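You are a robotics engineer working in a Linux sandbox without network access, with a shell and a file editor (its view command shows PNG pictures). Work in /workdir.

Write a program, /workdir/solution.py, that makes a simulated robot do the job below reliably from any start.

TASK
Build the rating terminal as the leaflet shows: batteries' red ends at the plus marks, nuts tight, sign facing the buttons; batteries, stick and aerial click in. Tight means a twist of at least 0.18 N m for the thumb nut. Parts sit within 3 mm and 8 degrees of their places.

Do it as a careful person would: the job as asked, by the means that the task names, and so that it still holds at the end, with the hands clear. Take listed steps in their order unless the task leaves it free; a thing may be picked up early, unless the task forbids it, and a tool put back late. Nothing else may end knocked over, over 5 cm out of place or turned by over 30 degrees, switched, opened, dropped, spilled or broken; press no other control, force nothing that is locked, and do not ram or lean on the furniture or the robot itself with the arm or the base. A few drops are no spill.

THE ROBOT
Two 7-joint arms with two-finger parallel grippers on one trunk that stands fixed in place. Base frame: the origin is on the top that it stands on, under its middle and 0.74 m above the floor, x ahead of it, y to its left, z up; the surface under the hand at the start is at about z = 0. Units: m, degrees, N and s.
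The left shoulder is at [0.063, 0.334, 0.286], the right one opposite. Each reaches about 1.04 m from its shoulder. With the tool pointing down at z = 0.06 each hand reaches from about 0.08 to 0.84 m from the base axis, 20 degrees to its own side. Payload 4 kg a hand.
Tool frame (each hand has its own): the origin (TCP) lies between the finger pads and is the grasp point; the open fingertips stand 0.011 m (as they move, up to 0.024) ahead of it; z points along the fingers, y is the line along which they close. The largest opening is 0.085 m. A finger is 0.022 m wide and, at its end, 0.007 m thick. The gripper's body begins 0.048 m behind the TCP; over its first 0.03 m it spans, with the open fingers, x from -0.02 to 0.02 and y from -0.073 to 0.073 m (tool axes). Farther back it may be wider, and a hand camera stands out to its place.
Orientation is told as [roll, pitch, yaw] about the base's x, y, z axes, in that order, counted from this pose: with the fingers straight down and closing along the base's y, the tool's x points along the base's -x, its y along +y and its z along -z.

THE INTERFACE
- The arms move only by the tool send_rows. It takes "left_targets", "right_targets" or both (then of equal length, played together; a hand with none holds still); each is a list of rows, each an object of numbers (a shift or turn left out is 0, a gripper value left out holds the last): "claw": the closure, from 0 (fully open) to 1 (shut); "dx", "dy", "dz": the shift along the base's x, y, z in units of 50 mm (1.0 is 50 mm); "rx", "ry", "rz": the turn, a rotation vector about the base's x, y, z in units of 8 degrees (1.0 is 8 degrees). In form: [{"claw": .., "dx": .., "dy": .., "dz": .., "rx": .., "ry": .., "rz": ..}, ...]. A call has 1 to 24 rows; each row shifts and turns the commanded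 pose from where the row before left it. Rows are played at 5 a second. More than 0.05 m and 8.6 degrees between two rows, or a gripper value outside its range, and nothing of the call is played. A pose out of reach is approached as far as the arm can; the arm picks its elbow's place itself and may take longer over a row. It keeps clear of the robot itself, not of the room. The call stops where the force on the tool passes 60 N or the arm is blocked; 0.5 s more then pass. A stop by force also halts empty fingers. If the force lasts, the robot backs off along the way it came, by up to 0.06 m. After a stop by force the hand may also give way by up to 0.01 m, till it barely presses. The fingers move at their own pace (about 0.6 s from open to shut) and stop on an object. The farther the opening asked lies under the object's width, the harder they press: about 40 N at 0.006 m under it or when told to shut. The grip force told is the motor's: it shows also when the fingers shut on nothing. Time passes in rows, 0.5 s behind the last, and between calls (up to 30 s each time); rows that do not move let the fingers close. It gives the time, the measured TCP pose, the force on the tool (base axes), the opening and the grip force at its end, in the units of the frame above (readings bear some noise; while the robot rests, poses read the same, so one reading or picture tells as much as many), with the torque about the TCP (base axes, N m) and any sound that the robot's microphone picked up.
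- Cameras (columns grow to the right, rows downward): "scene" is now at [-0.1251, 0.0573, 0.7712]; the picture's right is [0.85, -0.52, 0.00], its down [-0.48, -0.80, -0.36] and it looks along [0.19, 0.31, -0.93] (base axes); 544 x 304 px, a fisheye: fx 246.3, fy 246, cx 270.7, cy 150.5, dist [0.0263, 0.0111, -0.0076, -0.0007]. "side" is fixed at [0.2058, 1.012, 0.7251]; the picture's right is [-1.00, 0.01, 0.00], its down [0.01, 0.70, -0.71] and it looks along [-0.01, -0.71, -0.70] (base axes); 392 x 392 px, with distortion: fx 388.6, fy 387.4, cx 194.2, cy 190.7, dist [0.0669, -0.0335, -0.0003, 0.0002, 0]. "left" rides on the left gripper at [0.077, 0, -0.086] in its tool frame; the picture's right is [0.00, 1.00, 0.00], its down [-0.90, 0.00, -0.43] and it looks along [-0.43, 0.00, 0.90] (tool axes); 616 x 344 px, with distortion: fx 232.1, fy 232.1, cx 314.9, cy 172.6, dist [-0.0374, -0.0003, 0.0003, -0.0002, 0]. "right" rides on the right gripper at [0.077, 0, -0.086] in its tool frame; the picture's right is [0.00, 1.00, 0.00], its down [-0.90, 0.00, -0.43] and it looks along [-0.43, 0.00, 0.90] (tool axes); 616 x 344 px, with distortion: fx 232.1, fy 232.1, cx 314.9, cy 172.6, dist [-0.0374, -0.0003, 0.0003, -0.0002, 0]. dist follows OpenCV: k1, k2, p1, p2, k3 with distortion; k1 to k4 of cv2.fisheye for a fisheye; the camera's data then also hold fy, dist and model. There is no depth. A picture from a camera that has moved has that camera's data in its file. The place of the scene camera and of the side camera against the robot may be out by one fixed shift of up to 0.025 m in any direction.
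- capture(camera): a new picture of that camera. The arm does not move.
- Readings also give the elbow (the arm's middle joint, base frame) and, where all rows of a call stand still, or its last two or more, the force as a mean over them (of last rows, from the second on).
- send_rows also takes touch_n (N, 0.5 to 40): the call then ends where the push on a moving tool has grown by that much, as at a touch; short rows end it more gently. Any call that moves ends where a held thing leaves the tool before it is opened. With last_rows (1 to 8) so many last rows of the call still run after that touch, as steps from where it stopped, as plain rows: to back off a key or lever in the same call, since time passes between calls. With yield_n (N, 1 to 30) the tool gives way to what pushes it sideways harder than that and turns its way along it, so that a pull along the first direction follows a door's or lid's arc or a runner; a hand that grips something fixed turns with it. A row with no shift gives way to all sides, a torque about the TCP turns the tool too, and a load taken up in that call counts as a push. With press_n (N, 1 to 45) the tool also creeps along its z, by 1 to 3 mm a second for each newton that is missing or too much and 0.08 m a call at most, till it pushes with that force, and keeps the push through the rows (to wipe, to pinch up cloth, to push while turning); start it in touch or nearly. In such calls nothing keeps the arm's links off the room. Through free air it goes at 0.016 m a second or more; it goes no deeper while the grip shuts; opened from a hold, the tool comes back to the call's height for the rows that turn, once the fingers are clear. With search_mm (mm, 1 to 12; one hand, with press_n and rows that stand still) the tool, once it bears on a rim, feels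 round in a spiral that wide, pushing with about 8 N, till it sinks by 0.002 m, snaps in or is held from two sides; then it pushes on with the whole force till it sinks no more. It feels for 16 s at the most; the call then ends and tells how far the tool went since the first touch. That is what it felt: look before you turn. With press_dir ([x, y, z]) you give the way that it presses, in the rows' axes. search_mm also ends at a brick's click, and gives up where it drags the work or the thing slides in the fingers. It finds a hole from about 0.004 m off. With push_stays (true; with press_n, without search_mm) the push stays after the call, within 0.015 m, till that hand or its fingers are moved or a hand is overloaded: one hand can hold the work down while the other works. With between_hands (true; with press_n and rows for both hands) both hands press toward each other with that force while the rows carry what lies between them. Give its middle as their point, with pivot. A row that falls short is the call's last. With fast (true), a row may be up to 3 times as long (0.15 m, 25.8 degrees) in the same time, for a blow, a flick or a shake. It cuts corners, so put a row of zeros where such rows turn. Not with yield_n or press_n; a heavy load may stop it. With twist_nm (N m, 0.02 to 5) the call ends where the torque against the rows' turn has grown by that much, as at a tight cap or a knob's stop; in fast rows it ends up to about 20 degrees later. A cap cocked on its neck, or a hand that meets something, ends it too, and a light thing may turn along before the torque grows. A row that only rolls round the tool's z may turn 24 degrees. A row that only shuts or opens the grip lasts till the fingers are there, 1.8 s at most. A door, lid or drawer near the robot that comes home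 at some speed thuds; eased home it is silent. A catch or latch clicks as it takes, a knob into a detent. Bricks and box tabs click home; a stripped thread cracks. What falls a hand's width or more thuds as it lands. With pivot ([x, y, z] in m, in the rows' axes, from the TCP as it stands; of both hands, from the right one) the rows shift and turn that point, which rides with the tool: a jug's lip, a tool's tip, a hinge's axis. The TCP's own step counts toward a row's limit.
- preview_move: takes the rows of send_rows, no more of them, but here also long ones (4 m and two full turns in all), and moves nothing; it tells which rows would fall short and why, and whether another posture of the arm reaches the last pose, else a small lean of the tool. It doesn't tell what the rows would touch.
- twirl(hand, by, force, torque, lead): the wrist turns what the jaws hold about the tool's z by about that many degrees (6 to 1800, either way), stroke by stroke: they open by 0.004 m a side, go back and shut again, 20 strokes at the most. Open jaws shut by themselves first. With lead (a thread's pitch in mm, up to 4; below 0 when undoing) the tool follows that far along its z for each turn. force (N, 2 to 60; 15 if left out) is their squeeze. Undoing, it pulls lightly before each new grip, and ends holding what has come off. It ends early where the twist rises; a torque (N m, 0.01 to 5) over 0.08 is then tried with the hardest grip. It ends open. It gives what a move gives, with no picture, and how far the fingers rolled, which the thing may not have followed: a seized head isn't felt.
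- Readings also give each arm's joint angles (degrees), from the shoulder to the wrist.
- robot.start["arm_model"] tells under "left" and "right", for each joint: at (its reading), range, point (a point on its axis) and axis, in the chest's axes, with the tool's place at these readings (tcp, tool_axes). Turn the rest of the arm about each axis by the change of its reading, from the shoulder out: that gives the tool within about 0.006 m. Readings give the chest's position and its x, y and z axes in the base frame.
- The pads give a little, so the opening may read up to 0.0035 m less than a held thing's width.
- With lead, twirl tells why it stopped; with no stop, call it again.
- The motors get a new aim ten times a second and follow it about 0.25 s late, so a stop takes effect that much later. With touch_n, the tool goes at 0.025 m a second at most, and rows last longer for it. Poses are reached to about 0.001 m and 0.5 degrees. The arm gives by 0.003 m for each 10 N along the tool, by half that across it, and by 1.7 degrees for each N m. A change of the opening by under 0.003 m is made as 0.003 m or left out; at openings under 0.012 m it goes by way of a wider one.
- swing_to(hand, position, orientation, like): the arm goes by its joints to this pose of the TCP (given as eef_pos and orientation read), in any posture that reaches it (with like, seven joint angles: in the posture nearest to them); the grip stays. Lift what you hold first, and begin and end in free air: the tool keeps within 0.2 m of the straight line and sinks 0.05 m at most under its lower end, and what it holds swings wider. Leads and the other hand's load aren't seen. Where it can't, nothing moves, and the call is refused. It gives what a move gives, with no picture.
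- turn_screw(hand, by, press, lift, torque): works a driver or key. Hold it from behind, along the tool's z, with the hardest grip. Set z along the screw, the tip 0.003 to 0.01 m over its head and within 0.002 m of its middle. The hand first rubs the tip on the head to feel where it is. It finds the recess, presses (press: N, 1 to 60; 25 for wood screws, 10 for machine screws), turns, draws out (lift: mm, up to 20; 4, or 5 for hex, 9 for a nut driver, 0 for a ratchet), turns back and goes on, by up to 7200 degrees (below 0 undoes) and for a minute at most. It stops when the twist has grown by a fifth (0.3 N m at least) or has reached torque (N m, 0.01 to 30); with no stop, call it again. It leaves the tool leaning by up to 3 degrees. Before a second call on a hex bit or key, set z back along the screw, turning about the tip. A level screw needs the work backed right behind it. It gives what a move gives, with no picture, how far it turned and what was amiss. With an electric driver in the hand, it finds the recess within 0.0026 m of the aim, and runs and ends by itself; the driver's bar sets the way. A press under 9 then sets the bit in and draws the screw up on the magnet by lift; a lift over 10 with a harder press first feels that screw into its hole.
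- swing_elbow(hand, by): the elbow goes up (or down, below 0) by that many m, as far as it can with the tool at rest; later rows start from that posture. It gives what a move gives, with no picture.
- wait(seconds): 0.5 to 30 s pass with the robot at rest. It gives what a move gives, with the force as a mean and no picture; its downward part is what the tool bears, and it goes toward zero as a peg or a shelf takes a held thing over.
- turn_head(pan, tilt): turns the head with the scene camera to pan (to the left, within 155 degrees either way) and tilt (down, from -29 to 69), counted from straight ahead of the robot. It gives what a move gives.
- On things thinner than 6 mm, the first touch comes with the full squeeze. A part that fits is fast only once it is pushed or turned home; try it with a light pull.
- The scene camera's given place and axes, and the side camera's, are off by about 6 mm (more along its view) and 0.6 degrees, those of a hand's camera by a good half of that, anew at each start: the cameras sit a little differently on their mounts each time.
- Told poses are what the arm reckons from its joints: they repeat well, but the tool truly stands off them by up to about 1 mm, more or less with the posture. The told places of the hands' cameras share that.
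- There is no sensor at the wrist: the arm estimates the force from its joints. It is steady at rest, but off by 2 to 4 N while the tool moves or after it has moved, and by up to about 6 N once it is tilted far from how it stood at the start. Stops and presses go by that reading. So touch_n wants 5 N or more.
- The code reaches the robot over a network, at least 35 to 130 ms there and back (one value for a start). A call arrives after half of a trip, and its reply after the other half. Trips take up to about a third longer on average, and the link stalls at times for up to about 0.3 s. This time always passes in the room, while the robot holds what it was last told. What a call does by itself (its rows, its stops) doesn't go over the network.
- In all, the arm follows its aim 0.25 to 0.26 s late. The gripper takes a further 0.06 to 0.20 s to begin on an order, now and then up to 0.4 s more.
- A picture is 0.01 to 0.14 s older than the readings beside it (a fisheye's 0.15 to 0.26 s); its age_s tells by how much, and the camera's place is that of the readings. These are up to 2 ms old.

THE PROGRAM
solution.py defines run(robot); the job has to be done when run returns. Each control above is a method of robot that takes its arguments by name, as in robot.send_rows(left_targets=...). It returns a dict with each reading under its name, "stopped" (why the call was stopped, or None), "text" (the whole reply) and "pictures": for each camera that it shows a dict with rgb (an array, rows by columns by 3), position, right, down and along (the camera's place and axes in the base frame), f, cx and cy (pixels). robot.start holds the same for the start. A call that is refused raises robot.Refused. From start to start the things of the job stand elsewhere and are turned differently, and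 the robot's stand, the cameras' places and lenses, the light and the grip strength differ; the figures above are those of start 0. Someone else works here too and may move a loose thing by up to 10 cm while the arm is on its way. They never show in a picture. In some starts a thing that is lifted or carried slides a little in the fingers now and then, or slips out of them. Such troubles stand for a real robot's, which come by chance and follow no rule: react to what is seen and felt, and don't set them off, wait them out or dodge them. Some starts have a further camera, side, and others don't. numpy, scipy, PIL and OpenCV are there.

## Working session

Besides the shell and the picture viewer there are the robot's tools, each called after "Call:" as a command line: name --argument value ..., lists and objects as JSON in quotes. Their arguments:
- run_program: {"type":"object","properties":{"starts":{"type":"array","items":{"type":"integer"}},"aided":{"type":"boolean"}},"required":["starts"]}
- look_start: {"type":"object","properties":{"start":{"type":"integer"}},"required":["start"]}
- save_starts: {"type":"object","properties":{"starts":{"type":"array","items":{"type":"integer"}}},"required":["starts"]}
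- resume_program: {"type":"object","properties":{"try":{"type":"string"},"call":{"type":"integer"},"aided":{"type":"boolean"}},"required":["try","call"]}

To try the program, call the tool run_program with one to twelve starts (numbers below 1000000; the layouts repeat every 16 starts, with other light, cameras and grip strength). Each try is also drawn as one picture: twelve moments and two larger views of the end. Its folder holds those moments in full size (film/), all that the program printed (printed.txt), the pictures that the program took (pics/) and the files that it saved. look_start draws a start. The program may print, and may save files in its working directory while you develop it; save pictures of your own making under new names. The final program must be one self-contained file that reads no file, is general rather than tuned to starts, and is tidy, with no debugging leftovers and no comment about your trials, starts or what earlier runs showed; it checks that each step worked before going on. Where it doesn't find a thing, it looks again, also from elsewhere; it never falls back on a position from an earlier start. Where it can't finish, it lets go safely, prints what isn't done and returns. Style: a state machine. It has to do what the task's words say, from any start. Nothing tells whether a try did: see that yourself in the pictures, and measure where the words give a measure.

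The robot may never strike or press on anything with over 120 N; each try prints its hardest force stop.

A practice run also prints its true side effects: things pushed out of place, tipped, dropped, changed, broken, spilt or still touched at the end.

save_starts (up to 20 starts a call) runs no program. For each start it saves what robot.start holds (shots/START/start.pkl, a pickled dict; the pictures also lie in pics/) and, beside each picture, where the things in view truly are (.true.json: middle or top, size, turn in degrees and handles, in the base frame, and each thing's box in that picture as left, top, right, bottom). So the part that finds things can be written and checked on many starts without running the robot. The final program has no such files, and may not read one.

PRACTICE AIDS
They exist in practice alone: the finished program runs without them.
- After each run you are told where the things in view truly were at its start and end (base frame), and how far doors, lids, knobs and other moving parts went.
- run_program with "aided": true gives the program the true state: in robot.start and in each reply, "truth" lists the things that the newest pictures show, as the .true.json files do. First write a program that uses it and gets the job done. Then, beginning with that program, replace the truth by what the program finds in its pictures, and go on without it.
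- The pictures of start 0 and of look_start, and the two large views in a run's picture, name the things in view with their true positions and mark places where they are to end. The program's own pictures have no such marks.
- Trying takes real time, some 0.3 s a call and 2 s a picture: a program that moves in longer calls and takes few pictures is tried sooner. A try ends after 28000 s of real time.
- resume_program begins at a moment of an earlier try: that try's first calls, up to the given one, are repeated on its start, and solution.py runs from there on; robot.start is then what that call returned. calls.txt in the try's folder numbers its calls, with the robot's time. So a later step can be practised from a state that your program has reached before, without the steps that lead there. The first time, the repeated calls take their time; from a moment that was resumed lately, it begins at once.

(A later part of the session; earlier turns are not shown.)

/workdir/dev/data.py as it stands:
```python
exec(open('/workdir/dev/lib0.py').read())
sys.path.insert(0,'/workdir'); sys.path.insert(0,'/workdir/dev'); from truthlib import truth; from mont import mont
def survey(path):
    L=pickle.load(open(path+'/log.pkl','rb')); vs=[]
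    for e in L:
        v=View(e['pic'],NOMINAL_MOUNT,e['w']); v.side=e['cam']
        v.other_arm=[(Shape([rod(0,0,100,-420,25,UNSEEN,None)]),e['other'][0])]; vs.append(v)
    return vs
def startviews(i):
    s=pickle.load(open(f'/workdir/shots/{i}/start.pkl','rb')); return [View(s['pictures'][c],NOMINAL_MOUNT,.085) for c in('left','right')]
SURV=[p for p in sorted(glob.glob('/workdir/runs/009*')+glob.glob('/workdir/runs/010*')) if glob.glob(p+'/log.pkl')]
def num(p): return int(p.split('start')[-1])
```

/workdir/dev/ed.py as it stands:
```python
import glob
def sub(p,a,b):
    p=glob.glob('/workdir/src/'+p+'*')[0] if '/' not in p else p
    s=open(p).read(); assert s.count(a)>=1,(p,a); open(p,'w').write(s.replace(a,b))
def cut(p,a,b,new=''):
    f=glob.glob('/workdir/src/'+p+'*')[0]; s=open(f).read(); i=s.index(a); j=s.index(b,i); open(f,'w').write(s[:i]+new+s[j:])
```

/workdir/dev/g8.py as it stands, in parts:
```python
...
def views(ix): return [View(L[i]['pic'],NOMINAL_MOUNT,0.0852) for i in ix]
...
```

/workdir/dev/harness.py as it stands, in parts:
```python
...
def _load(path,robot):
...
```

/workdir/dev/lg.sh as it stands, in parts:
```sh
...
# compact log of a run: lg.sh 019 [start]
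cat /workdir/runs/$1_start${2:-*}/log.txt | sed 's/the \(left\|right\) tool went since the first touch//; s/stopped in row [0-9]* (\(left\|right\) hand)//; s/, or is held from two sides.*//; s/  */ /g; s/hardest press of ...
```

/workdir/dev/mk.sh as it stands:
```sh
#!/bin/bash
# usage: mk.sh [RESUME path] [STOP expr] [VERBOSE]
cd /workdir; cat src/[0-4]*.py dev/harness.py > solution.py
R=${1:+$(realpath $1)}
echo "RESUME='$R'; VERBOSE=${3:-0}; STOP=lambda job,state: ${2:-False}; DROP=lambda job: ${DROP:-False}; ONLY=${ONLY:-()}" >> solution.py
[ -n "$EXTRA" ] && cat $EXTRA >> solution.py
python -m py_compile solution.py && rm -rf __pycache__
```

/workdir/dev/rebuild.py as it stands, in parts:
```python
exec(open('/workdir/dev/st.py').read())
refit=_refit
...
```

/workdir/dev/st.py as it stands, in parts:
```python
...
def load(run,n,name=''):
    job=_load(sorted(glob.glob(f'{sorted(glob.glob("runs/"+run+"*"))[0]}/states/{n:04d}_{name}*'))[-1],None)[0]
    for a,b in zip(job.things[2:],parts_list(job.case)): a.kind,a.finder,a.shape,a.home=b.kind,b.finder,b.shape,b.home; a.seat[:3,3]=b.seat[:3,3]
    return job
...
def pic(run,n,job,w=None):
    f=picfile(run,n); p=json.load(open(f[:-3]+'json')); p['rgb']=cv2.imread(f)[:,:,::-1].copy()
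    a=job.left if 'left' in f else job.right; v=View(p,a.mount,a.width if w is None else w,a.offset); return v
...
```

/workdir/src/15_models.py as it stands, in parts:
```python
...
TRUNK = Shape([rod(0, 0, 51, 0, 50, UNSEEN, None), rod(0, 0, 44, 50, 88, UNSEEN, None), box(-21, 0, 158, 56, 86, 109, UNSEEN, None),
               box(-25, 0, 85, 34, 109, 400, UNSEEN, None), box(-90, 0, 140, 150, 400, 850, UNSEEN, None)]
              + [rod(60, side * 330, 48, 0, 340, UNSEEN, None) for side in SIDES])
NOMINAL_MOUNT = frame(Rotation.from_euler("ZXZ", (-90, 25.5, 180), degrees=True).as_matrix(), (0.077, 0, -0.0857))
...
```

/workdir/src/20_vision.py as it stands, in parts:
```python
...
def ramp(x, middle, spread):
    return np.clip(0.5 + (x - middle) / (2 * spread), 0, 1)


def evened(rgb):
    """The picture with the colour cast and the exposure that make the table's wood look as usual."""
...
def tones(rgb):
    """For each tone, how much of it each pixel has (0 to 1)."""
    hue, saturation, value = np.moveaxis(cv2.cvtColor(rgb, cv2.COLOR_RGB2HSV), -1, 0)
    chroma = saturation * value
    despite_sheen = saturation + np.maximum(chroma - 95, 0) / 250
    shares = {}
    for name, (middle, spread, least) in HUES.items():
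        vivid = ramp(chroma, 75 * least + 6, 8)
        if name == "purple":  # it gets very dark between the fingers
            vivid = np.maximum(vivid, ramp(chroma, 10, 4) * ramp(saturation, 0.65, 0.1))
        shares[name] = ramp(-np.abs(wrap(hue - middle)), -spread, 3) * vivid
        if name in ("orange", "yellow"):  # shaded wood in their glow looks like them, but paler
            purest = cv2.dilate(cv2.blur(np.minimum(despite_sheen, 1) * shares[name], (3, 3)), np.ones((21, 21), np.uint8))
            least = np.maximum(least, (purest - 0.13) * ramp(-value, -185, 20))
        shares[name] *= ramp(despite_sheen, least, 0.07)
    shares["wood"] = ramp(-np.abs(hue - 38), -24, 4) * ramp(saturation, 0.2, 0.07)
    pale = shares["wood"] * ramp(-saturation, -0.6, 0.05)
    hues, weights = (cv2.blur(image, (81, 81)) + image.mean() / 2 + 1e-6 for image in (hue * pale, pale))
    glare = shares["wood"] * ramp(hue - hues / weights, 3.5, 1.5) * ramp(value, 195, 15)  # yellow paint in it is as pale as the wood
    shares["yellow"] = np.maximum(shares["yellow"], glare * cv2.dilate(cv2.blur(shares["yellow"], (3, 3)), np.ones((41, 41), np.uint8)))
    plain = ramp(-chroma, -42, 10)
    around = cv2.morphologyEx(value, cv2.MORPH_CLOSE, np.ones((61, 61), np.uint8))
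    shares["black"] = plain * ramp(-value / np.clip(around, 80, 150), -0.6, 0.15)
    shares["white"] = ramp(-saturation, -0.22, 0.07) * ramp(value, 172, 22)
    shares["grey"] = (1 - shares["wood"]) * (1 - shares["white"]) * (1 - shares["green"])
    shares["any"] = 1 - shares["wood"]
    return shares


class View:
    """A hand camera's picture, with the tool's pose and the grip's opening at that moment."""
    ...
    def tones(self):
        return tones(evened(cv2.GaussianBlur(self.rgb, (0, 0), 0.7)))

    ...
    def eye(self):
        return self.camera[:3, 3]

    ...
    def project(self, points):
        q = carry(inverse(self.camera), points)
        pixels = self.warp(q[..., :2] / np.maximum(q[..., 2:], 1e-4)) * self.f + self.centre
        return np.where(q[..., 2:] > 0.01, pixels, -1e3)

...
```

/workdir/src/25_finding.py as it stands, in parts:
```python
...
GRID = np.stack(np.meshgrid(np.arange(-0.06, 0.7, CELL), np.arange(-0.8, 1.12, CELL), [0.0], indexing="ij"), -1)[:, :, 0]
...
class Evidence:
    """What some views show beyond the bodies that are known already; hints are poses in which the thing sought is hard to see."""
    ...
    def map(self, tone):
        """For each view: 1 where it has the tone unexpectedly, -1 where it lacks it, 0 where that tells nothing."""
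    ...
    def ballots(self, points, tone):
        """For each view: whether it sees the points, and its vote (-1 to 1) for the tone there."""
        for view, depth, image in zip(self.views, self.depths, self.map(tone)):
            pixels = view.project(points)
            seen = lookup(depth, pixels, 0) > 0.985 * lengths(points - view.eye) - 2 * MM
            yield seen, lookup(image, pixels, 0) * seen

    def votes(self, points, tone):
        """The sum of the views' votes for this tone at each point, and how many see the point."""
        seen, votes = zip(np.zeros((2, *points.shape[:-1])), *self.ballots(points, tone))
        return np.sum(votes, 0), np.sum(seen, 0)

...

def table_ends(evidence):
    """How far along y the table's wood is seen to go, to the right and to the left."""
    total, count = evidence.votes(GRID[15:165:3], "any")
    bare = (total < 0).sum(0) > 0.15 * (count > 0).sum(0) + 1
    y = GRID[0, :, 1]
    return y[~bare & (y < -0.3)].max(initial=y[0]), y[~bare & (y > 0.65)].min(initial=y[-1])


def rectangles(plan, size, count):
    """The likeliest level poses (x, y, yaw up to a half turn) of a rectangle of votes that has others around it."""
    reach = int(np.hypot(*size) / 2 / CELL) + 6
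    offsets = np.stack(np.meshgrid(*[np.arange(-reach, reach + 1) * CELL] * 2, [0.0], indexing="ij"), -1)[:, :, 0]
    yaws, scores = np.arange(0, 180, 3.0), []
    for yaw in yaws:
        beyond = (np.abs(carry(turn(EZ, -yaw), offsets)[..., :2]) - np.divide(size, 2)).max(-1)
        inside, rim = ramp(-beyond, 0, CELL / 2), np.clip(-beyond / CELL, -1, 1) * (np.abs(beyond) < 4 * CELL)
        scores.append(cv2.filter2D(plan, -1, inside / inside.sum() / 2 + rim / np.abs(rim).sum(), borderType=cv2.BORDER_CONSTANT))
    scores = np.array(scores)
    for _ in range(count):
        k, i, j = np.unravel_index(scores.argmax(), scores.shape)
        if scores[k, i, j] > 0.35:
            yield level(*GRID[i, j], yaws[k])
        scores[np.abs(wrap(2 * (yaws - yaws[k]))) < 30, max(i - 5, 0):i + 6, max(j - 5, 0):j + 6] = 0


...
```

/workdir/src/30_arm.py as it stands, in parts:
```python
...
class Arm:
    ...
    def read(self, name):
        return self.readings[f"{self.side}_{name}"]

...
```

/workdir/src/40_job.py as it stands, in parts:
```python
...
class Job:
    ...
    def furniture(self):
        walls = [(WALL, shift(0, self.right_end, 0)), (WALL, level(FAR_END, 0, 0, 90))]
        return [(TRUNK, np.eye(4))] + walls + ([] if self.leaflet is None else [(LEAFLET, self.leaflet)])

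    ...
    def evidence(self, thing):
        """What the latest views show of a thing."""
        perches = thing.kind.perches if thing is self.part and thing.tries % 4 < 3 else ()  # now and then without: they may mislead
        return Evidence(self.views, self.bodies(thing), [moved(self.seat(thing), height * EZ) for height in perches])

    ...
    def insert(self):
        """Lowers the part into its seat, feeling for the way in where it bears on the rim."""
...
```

View /workdir/v/a.png

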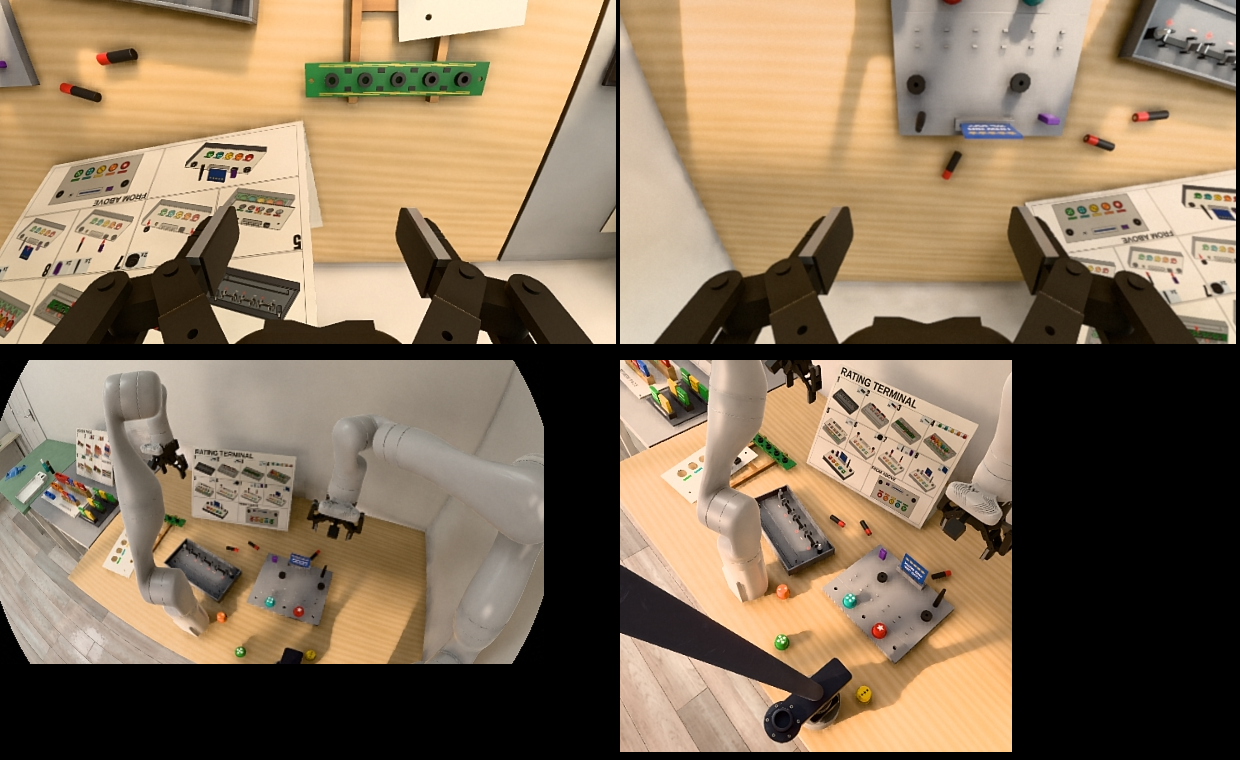

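```bash
cd /workdir; cat > /tmp/w.py <<'E'
exec(open('/workdir/dev/st.py').read())
RUN='068_start179'
job=load(RUN,2,'survey'); print('initial',job.right_end)
job.left.mount=job.right.mount=NOMINAL_MOUNT
job.views=[]
for n in (8,13,16):
    v=pic(RUN,n,job,.085); v.in_the_way=job.left.bodies; job.views.append(v)
    print(n,table_ends(Evidence(job.views,job.furniture[:1])))
for d in sorted(glob.glob('runs/06[38]_*')+glob.glob('runs/054_*'),key=lambda d:int(d.split('start')[1])%16):
    s=sorted(glob.glob(d+'/states/*calibrate*'))[0]; j=_load(s,None)[0]
    if j.right_end<-.56: continue
    e=np.array([eval(l[l.index("('r'"):])[1] for l in open(d+'/elbow.txt') if "('r'" in l])
    k=e[:,1].argmin(); print(d,int(d.split('start')[1])%16,round(j.right_end,3),'elbow min y',e[k],'row',k,'gap',round(e[k,1]-j.right_end,3))
E
python /tmp/w.py
```

```text
initial -0.39
8 (np.float64(-0.4399999999999997), np.float64(0.6920000000000013))
13 (np.float64(-0.6479999999999999), np.float64(0.6920000000000013))
16 (np.float64(-0.6559999999999999), np.float64(0.6920000000000013))
runs/068_start176 0 -0.536 elbow min y [ 0.03 -0.37  0.7 ] row 13 gap 0.169
runs/063_start160 0 -0.532 elbow min y [ 0.03 -0.36  0.7 ] row 11 gap 0.17
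runs/054_start128 0 -0.54 elbow min y [ 0.03 -0.36  0.7 ] row 9 gap 0.176
runs/063_start161 1 -0.536 elbow min y [ 0.03 -0.36  0.7 ] row 9 gap 0.175
runs/068_start177 1 -0.556 elbow min y [ 0.03 -0.36  0.7 ] row 11 gap 0.192
runs/054_start129 1 -0.536 elbow min y [ 0.03 -0.37  0.7 ] row 15 gap 0.169
runs/054_start131 3 -0.432 elbow min y [ 0.06 -0.34  0.71] row 11 gap 0.096
runs/068_start180 4 -0.544 elbow min y [ 0.03 -0.37  0.7 ] row 13 gap 0.175
runs/054_start132 4 -0.54 elbow min y [ 0.03 -0.37  0.7 ] row 11 gap 0.172
runs/063_start151 7 -0.54 elbow min y [ 0.04 -0.38  0.7 ] row 14 gap 0.158
runs/068_start183 7 -0.532 elbow min y [ 0.03 -0.36  0.7 ] row 14 gap 0.17
runs/054_start135 7 -0.54 elbow min y [ 0.03 -0.38  0.7 ] row 11 gap 0.162
runs/063_start155 11 -0.532 elbow min y [ 0.04 -0.38  0.7 ] row 13 gap 0.154
runs/063_start156 12 -0.44 elbow min y [ 0.06 -0.34  0.71] row 10 gap 0.104
runs/063_start157 13 -0.56 elbow min y [ 0.02 -0.37  0.7 ] row 12 gap 0.195
runs/063_start159 15 -0.532 elbow min y [ 0.03 -0.37  0.7 ] row 11 gap 0.163
runs/054_start127 15 -0.54 elbow min y [ 0.04 -0.38  0.7 ] row 11 gap 0.159
```

```bash
cd /workdir; cat > /tmp/w.py <<'E'
exec(open('/workdir/dev/st.py').read())
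RUN='068_start179'
job=load(RUN,2,'survey'); job.left.mount=job.right.mount=NOMINAL_MOUNT
rows=[]
for n in (8,13,16):
    v=pic(RUN,n,job,.085); im=v.rgb[:,:,::-1].astype(np.uint8).copy()
    for y in (-.44,-.55,-.65):
        p=v.project(np.array([(x,y,0) for x in np.arange(0,.6,.02)]))
        for q in p: cv2.circle(im,tuple(np.round(q).astype(int).clip(-999,999).tolist()),1,(255,0,255),-1)
    rows.append(np.hstack([im,np.repeat((v.tones['wood']*255).astype(np.uint8)[...,None],3,2)]))
cv2.imwrite('v/a.png',np.vstack(rows))
print(json.load(open('runs/068_start179/pics/000_right.json')))
E
python /tmp/w.py; grep -n "right_end" src/*.py | cut -c1-170
```

```text
{'position': [0.2993, 0.0018, 0.3504], 'right': [-0.0014, 1.0, 0.0011], 'down': [0.9037, 0.0008, 0.4282], 'along': [0.4282, 0.0015, -0.9037], 'f': 232.1, 'cx': 314.9, 'cy': 172.6, 'fy': 232.1, 'dist': [-0.0374, -0.0003, 0.0003, -0.0002, 0], 'model': 'radial', 'age_s': 0.014}
src/40_job.py:30:        self.right_end = min(-0.39, self.right.pose[1, 3] - 0.085, self.right.read("elbow")[1] - 0.06)
src/40_job.py:41:        walls = [(WALL, shift(0, self.right_end, 0)), (WALL, level(FAR_END, 0, 0, 90))]
src/40_job.py:58:        right_end, left_end = table_ends(Evidence(self.views, self.furniture[:1]))
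src/40_job.py:59:        self.right_end = min(self.right_end, right_end)
src/40_job.py:61:        self.table = (GRID[..., 1] > self.right_end + 0.01) & (GRID[..., 1] < left_end - 0.01) & (GRID[..., 0] > 0)
src/40_job.py:187:        self.right.parking = pointing((0.46, max(-0.36, self.right_end + 0.26), 0.33), 190)
src/40_job.py:272:                spot, yaw = (x, max(y, self.right_end + 0.26), 0.3), 180 + np.random.uniform(-stray, stray) * 700
```

View /workdir/v/a.png

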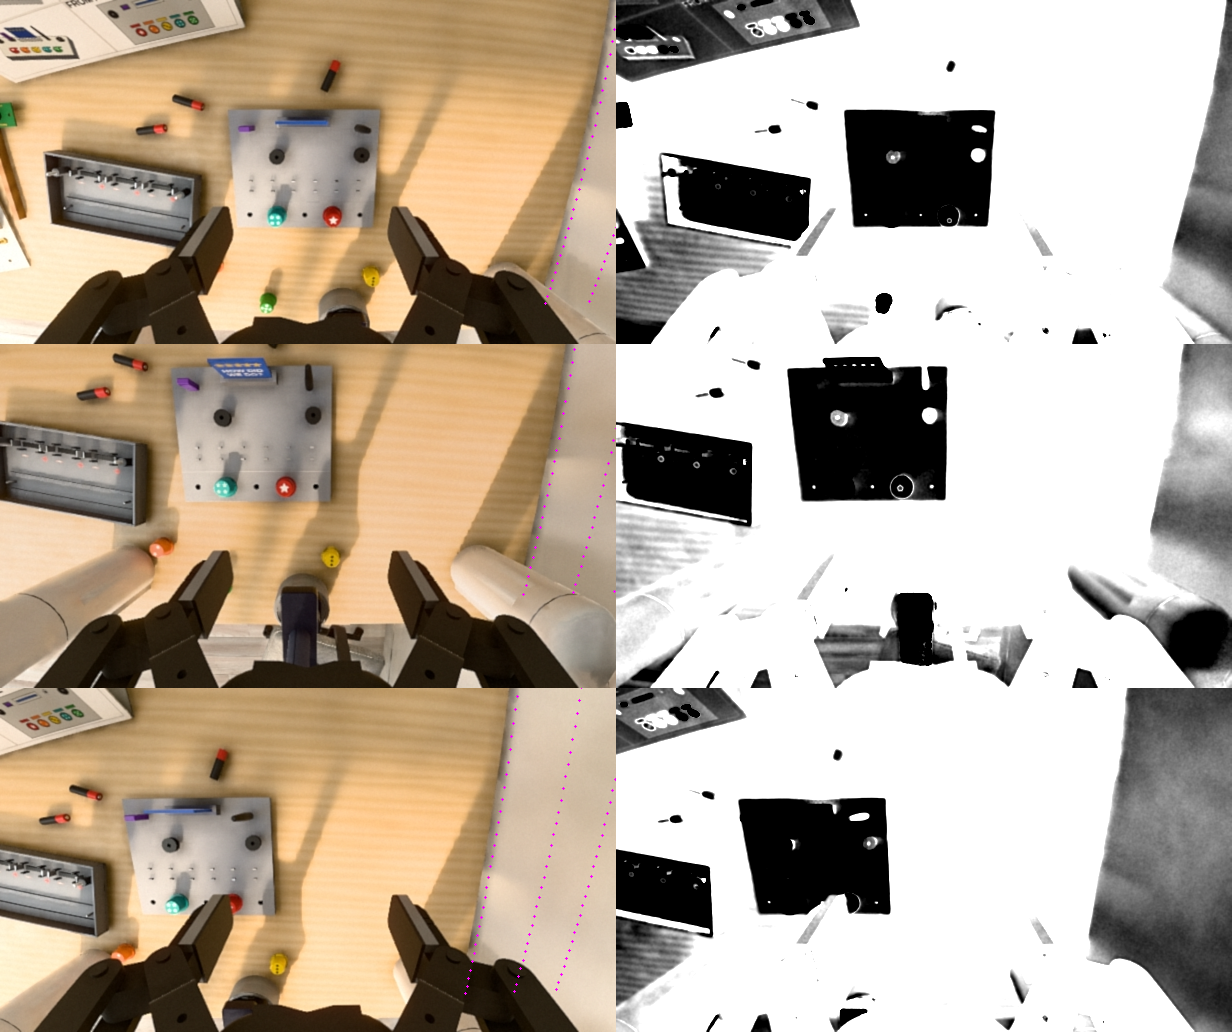

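```bash
cd /workdir; cat > /tmp/collect.py <<'E'
exec(open('/workdir/dev/st.py').read())
job=load('068_start179',2,'survey'); job.left.mount=job.right.mount=NOMINAL_MOUNT
out={}
for d in sorted(glob.glob('runs/0*_start*')):
    s=int(d.split('start')[1])
    if s in out or not os.path.exists(d+'/calls.txt'): continue
    fs=sorted((f for f in glob.glob(d+'/pics/*.png') if not os.path.basename(f).startswith('000_')),key=lambda f:int(os.path.basename(f).split('_')[0]))
    if len(fs)<8 or int(os.path.basename(fs[0]).split('_')[0])>30: continue
    P=[json.load(open(f[:-3]+'json')) for f in fs[:8]]
    if not all('right' in f for f in fs[:3]) or abs(P[0]['position'][2]-.4)>.02 or abs(P[0]['position'][1]-.06)>.02: continue
    out[s]=[f for f,p in zip(fs,P) if abs(p['position'][2]-.4)<.03]
print(len(out),sorted(out))
pickle.dump(out,open('/tmp/surveys.pk','wb'))
E
python /tmp/collect.py
cat > /tmp/prof.py <<'E'
exec(open('/workdir/dev/st.py').read())
out=pickle.load(open('/tmp/surveys.pk','rb')); res={}
G=GRID[15:165:3]
for s,fs in out.items():
    rec=[]
    for f in fs:
        p=json.load(open(f[:-3]+'json')); p['rgb']=cv2.imread(f)[:,:,::-1].copy(); v=View(p,NOMINAL_MOUNT,.085)
        ev=Evidence([v],[(TRUNK,np.eye(4))]); (seen,vote),=ev.ballots(G,'any')
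        rgb=evened(cv2.GaussianBlur(v.rgb,(0,0),.7)); col=cv2.remap(rgb,*np.moveaxis(v.project(G).astype(np.float32),-1,0),cv2.INTER_LINEAR)
        rec.append(('right' in f,seen,vote.astype(np.float16),col.astype(np.float16)))
    res[s]=rec
pickle.dump(res,open('/tmp/prof.pk','wb'))
E
time python /tmp/prof.py
```

```text
96 [88, 89, 90, 92, 95, 96, 97, 98, 99, 100, 101, 102, 103, 104, 105, 106, 107, 108, 109, 110, 111, 112, 113, 114, 115, 116, 117, 118, 119, 120, 121, 122, 123, 124, 125, 126, 127, 128, 129, 130, 131, 132, 133, 134, 135, 136, 137, 138, 139, 140, 141, 142, 143, 144, 145, 146, 147, 148, 149, 150, 151, 152, 153, 154, 155, 156, 157, 158, 159, 160, 161, 162, 163, 164, 165, 166, 167, 168, 169, 170, 171, 172, 173, 174, 175, 176, 177, 178, 179, 180, 181, 182, 183, 184, 185, 186]
real	1m2.537s
user	0m59.573s
sys	0m1.810s
```

```bash
cd /workdir; cat > /tmp/ev.py <<'E'
import pickle,numpy as np,cv2,warnings
warnings.simplefilter('ignore')
res=pickle.load(open('/tmp/prof.pk','rb')); y=np.arange(-0.8,1.12,.004)
def old(rec):
    total=sum(r[2].astype(float) for r in rec); count=sum(r[1].astype(int) for r in rec)
    bare=(total<0).sum(0)>0.15*(count>0).sum(0)+1
    return y[~bare&(y<-.3)].max(initial=y[0]), y[~bare&(y>.65)].min(initial=y[-1])
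def table(f,left=False):
    for L in range(16):
        ss=[s for s in sorted(res) if s%16==L]
        if left: print(L,' '.join(f'{f(res[s])[1]*100:.0f}' for s in ss))
        else: print(L,'  '.join(f'{s}:'+'/'.join(f'{-f(res[s][:k])[0]*100:.0f}' for k in (1,2,3,8)) for s in ss))
if __name__=='__main__': table(old); table(old,True)
E
python /tmp/ev.py
```

```text
0 96:55/55/54/54  112:54/54/54/54  128:54/54/54/54  144:55/55/54/54  160:53/53/53/53  176:54/54/54/54
1 97:54/54/54/54  113:53/53/53/54  129:53/53/53/54  145:53/54/54/54  161:53/54/54/54  177:56/55/55/55
2 98:60/64/64/64  114:60/64/64/64  130:61/63/64/64  146:60/64/64/64  162:60/63/63/63  178:61/64/65/65
3 99:44/44/44/44  115:44/44/44/44  131:43/43/43/43  147:43/43/43/43  163:45/45/46/45  179:44/65/66/80
4 100:54/54/54/54  116:55/55/55/55  132:54/54/54/54  148:55/54/54/54  164:53/54/54/54  180:54/54/54/54
5 101:58/59/58/59  117:57/58/58/58  133:58/58/58/58  149:59/59/59/59  165:58/58/58/58  181:59/59/59/59
6 102:60/64/74/74  118:60/65/74/74  134:60/64/72/73  150:61/65/72/73  166:61/65/73/73  182:62/65/72/73
7 103:54/54/54/54  119:54/54/54/54  135:54/54/54/54  151:53/53/54/54  167:52/52/52/53  183:52/53/53/53
8 88:60/63/63/64  104:60/65/65/65  120:61/64/64/64  136:60/64/64/64  152:60/64/64/64  168:60/64/64/64  184:60/64/64/64
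9 89:58/58/58/58  105:60/60/60/60  121:57/57/58/58  137:58/58/58/59  153:58/58/58/58  169:57/57/58/58  185:59/62/76/60
10 90:59/59/59/59  106:58/58/58/58  122:59/61/60/60  138:58/59/58/59  154:58/58/58/58  170:58/58/58/58  186:59/60/59/59
11 107:53/54/54/54  123:53/53/54/54  139:54/54/54/54  155:53/53/53/53  171:53/53/53/53
12 92:44/44/44/44  108:43/43/43/44  124:43/43/43/43  140:42/43/43/43  156:44/44/44/44  172:44/44/44/44
13 109:55/55/55/55  125:54/54/54/54  141:59/64/54/54  157:56/56/55/55  173:55/54/54/54
14 110:60/63/63/64  126:61/64/64/64  142:61/64/64/64  158:60/64/64/64  174:60/64/64/64
15 95:52/53/53/53  111:54/54/54/54  127:54/54/54/54  143:54/54/54/54  159:53/53/53/53  175:60/56/54/54
0 87 87 87 87 87 88
1 87 87 87 88 87 88
2 77 77 77 78 77 78
3 97 98 98 96 97 97
4 87 87 87 88 87 88
5 83 84 82 82 82 82
6 68 67 68 68 67 68
7 88 88 88 88 88 87
8 77 77 78 78 78 78 78
9 82 82 81 82 82 83 83
10 82 83 82 82 82 83 82
11 87 87 87 88 87
12 98 97 98 98 98 97
13 88 88 87 88 87
14 78 78 78 78 76
15 88 88 88 88 88 87
```

```bash
cd /workdir; cat > /tmp/ev2.py <<'E'
import sys; sys.path.insert(0,'/tmp')
from ev import *
TRUE=dict(zip(range(16),(.54,.54,.64,.435,.54,.585,.73,.535,.64,.58,.585,.535,.435,.545,.64,.535)))
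H={s:[(r[1],cv2.cvtColor(r[3].astype(np.float32),cv2.COLOR_RGB2HSV)) for r in rec] for s,rec in res.items()}
def est(rec,th,share):
    total=0;count=0
    for seen,hsv in rec:
        w=np.clip(.5+(-np.abs(hsv[...,0]-38)+24)/8,0,1)*np.clip(.5+(hsv[...,1]-th)/.14,0,1)
        total=total+(1-2*w)*seen; count=count+seen
    bare=(total<0).sum(0)>share*(count>0).sum(0)+1
    return y[~bare&(y<-.3)].max(initial=y[0]), y[~bare&(y>.65)].min(initial=y[-1])
for th in (.2,.25,.28,.31,.34,.37,.4):
  for share in (.15,.3,.5):
    over=[];under=[];le=[];u3=[]
    for s,rec in H.items():
        e=[-est(rec[:k],th,share)[0] for k in (1,2,3,8)]; t=TRUE[s%16]
        over.append(max(e)-t); under.append(max(e)-t); u3.append(max(e[:3])-t); le.append(est(rec,th,share)[1]+t-1.41)
    o=np.sort(over)*100; print(th,share,'over',o[::-1][:4].round(1),'under',o[:4].round(1),'by3',np.sort(u3)[:2].round(3)*100,'left',np.sort(le)[[0,1,-2,-1]].round(3)*100)
E
python /tmp/ev2.py
```

```text
0.2 0.15 over [36.5 17.6  9.1  6.1] under [-0.9 -0.8 -0.8 -0.7] by3 [-1.1 -0.9] left [-1.8 -1.4  1.5  1.5]
0.2 0.3 over [36.5  9.2  1.9  1.6] under [-0.9 -0.8 -0.8 -0.8] by3 [-1.1 -0.9] left [-2.2 -1.4  1.4  1.5]
0.2 0.5 over [2.4 1.6 1.3 1.2] under [-1.1 -0.9 -0.9 -0.8] by3 [-41.8 -41.4] left [-32.3 -32.3   1.    1.5]
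0.25 0.15 over [1.6 1.2 1.2 1.1] under [-0.9 -0.9 -0.8 -0.8] by3 [-1.1 -0.9] left [-2.2 -1.4  1.1  1.4]
0.25 0.3 over [1.6 1.2 1.2 1.1] under [-0.9 -0.9 -0.8 -0.8] by3 [-1.1 -1. ] left [-16.3 -11.    1.1   1.4]
0.25 0.5 over [1.6 1.2 0.9 0.8] under [-1.3 -1.1 -1.1 -0.9] by3 [-41.8 -41.4] left [-32.3 -32.3   1.    1.1]
0.28 0.15 over [1.6 1.2 1.1 0.9] under [-1.3 -1.1 -0.9 -0.9] by3 [-1.3 -1.1] left [-16.3 -14.2   1.1   1.4]
0.28 0.3 over [1.6 1.2 0.8 0.7] under [-1.3 -1.1 -0.9 -0.9] by3 [-1.3 -1.1] left [-27.5 -27.1   1.1   1.4]
0.28 0.5 over [1.6 0.8 0.8 0.7] under [-41.   -1.3  -1.1  -1.1] by3 [-41.8 -41.4] left [-32.3 -32.3   1.    1.1]
0.31 0.15 over [1.6 1.2 0.8 0.7] under [-1.3 -1.1 -0.9 -0.9] by3 [-1.3 -1.3] left [-19.9 -17.8   1.1   1.4]
0.31 0.3 over [1.6 1.2 0.8 0.7] under [-1.3 -1.1 -0.9 -0.9] by3 [-1.5 -1.3] left [-27.5 -27.1   1.1   1.1]
0.31 0.5 over [1.2 0.8 0.8 0.5] under [-41.   -1.3  -1.3  -1.2] by3 [-41.8 -41.4] left [-32.3 -32.3   1.    1. ]
0.34 0.15 over [1.2 0.8 0.8 0.7] under [-1.3 -1.2 -1.2 -1.1] by3 [-1.5 -1.3] left [-26.7 -22.3   1.1   1.4]
0.34 0.3 over [1.2 0.8 0.8 0.5] under [-1.5 -1.3 -1.3 -1.2] by3 [-1.5 -1.3] left [-32.3 -32.3   1.    1. ]
0.34 0.5 over [1.2 0.8 0.5 0.4] under [-42.6 -13.   -1.7  -1.5] by3 [-42.6 -41.8] left [-32.3 -32.3   0.6   1. ]
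0.37 0.15 over [1.2 0.8 0.8 0.5] under [-42.2  -1.5  -1.3  -1.3] by3 [-42.2  -1.5] left [-32.3 -32.3   0.7   1. ]
0.37 0.3 over [1.2 0.8 0.4 0.4] under [-42.6 -14.   -1.7  -1.5] by3 [-42.6 -27.6] left [-32.3 -32.3  -0.2  -0.2]
0.37 0.5 over [1.2 0.4 0.4 0.4] under [-42.6 -42.6 -42.2 -41.8] by3 [-42.6 -42.6] left [-32.3 -32.3  -2.8  -2.8]
0.4 0.15 over [1.2 0.8 0.4 0.4] under [-42.6 -33.4 -28.1 -27.6] by3 [-42.6 -33.4] left [-32.3 -32.3  -1.   -0.5]
0.4 0.3 over [0.8 0.4 0.3 0.1] under [-42.6 -42.6 -42.6 -42.6] by3 [-42.6 -42.6] left [-32.3 -32.3  -2.8  -0.9]
0.4 0.5 over [ 0.4 -0.1 -0.1 -0.1] under [-42.6 -42.6 -42.6 -42.6] by3 [-42.6 -42.6] left [-32.3 -32.3  -2.8  -2.8]
```

```bash
cd /workdir; python - <<'E'
exec(open('dev/ed.py').read())
sub('20','''    shares["any"] = 1 - shares["wood"]
''','''    shares["any"] = 1 - shares["wood"]
    shares["wall"] = 1 - shares["wood"] * ramp(saturation, 0.3, 0.07)  # in warm light it looks like pale wood
''')
cut('25','def table_ends(evidence):','def rectangles','''def table_ends(evidence):
    """How far along y the table's wood is seen to go: to the wall on the right, and to the left."""
    def covered(tone):
        total, count = evidence.votes(GRID[15:165:3], tone)
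        return (total < 0).sum(0) <= 0.15 * (count > 0).sum(0) + 1

    y = GRID[0, :, 1]
    return y[covered("wall") & (y < -0.3)].max(initial=y[0]), y[covered("any") & (y > 0.65)].min(initial=y[-1])


''')
sub('40',"self.right_end = min(self.right_end, right_end)","self.right_end = min(self.right_end, right_end + 0.01)")
E
cat > /tmp/w.py <<'E'
exec(open('/workdir/dev/st.py').read())
out=pickle.load(open('/tmp/surveys.pk','rb'))
TRUE=dict(zip(range(16),(.54,.54,.64,.435,.54,.585,.73,.535,.64,.58,.585,.535,.435,.545,.64,.535)))
errs=[]
for s,fs in out.items():
    if s%2!=int(sys.argv[1]): continue
    vs=[]
    for f in fs:
        p=json.load(open(f[:-3]+'json')); p['rgb']=cv2.imread(f)[:,:,::-1].copy(); vs.append(View(p,NOMINAL_MOUNT,.085))
    e=[table_ends(Evidence(vs[:k],[(TRUNK,np.eye(4))])) for k in (1,2,3,8)]
    errs.append((round(max(-x[0] for x in e)-TRUE[s%16],3),round(e[-1][1]+TRUE[s%16]-1.41,3),s))
errs=[tuple(map(float,e)) for e in errs]; print(sorted(errs)[:3],sorted(errs)[-3:],min(e[1] for e in errs),max(e[1] for e in errs))
E
python /tmp/w.py 0 & python /tmp/w.py 1; wait; grep -n '"wall"\|WOOD =' src/*.py
```

```text
[(-0.013, 0.015, 125.0), (-0.011, 0.001, 167.0), (-0.009, -0.001, 133.0)] [(0.008, -0.002, 185.0), (0.012, 0.006, 177.0), (0.016, -0.01, 105.0)] -0.018 0.015
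[(-0.008, 0.002, 88.0), (-0.008, 0.002, 100.0), (-0.008, 0.002, 160.0)] [(0.005, 0.009, 156.0), (0.007, -0.005, 186.0), (0.007, -0.001, 122.0)] -0.012 0.014
src/20_vision.py:47:    shares["wall"] = 1 - shares["wood"] * ramp(saturation, 0.3, 0.07)  # in warm light it looks like pale wood
src/25_finding.py:110:    return y[covered("wall") & (y < -0.3)].max(initial=y[0]), y[covered("any") & (y > 0.65)].min(initial=y[-1])
```

```bash
cd /workdir; cat runs/054_*/log.txt runs/063_*/log.txt runs/068_*/log.txt | grep "^   #" | grep -v "swing [lr] \[\|preview" | sed "s/.* w [0-9.]* [0-9.]*//; s/.*twirl [-0-9]* z [0-9.]*//; s/[-0-9.]\+/N/g; s/left\|right/S/g; s/hardest press of base, trunk or arm so far: N N//; s/\[[^]]*\]//g" | cut -c1-170 | sort | uniq -c | sort -rn | head -40; bash dev/mk.sh
```

```text
   1993 
    538  stopped in row N (S hand): TOUCH
    460  
    174  heard: snap
     52  fingers rolled: N strokes: N 
     50  the S tool went since the first touch:  stopped in row N (S hand): it sank and bears again, or is held from two sides; the commanded pose is now the measured one
     48  fingers rolled: N strokes: N stopped: the twist at the wrist rose to the torque asked for 
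     23  the S tool went since the first touch: 
     17   stopped in row N (S hand): TOUCH
      6  stopped in row N (S hand): the held thing S the tool; the commanded pose is now the measured one
      5  heard: snap 
      4   fingers rolled: N strokes: N 
      2  the S upper arm leant on something, up to N N 
      2  S hand out of reach, approached as far as the arm can: row N (row N: the arm would meet the robot's body; short by N m and N degrees)
      2   fingers rolled: N strokes: N stopped: the twist at the wrist rose to the torque asked for 
      1  the S upper arm leant on something, up to N N  stopped in row N (S hand): the arm was blocked (upper arm on something outside); the commanded pose is now the measured on
      1  the S tool went since the first touch:   stopped in row N (S hand): it sank and bears again, or is held from two sides; the commanded pose is now the measured one
      1  stopped in row N (S hand): the force on the tool passed its limit at N N (the readings are from after the stop); the commanded pose is now the measured one
      1  heard: snap stopped in row N (S hand): TOUCH
      1  fingers rolled: N strokes: N stopped: the grip shut on nothing 
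      1  fingers rolled: N strokes: N stopped: it has come off its thread and is still held 
      1  S hand out of reach, approached as far as the arm can: row N (row N: the arm would meet the robot's body; short by N m and N degrees) the S tool went since the first tou
      1  S hand out of reach, approached as far as the arm can: row N (row N: joint N at its end (N is at the shoulder); short by N m and N degrees)
      1   stopped in row N (S hand): the held thing S the tool; the commanded pose is now the measured one
```

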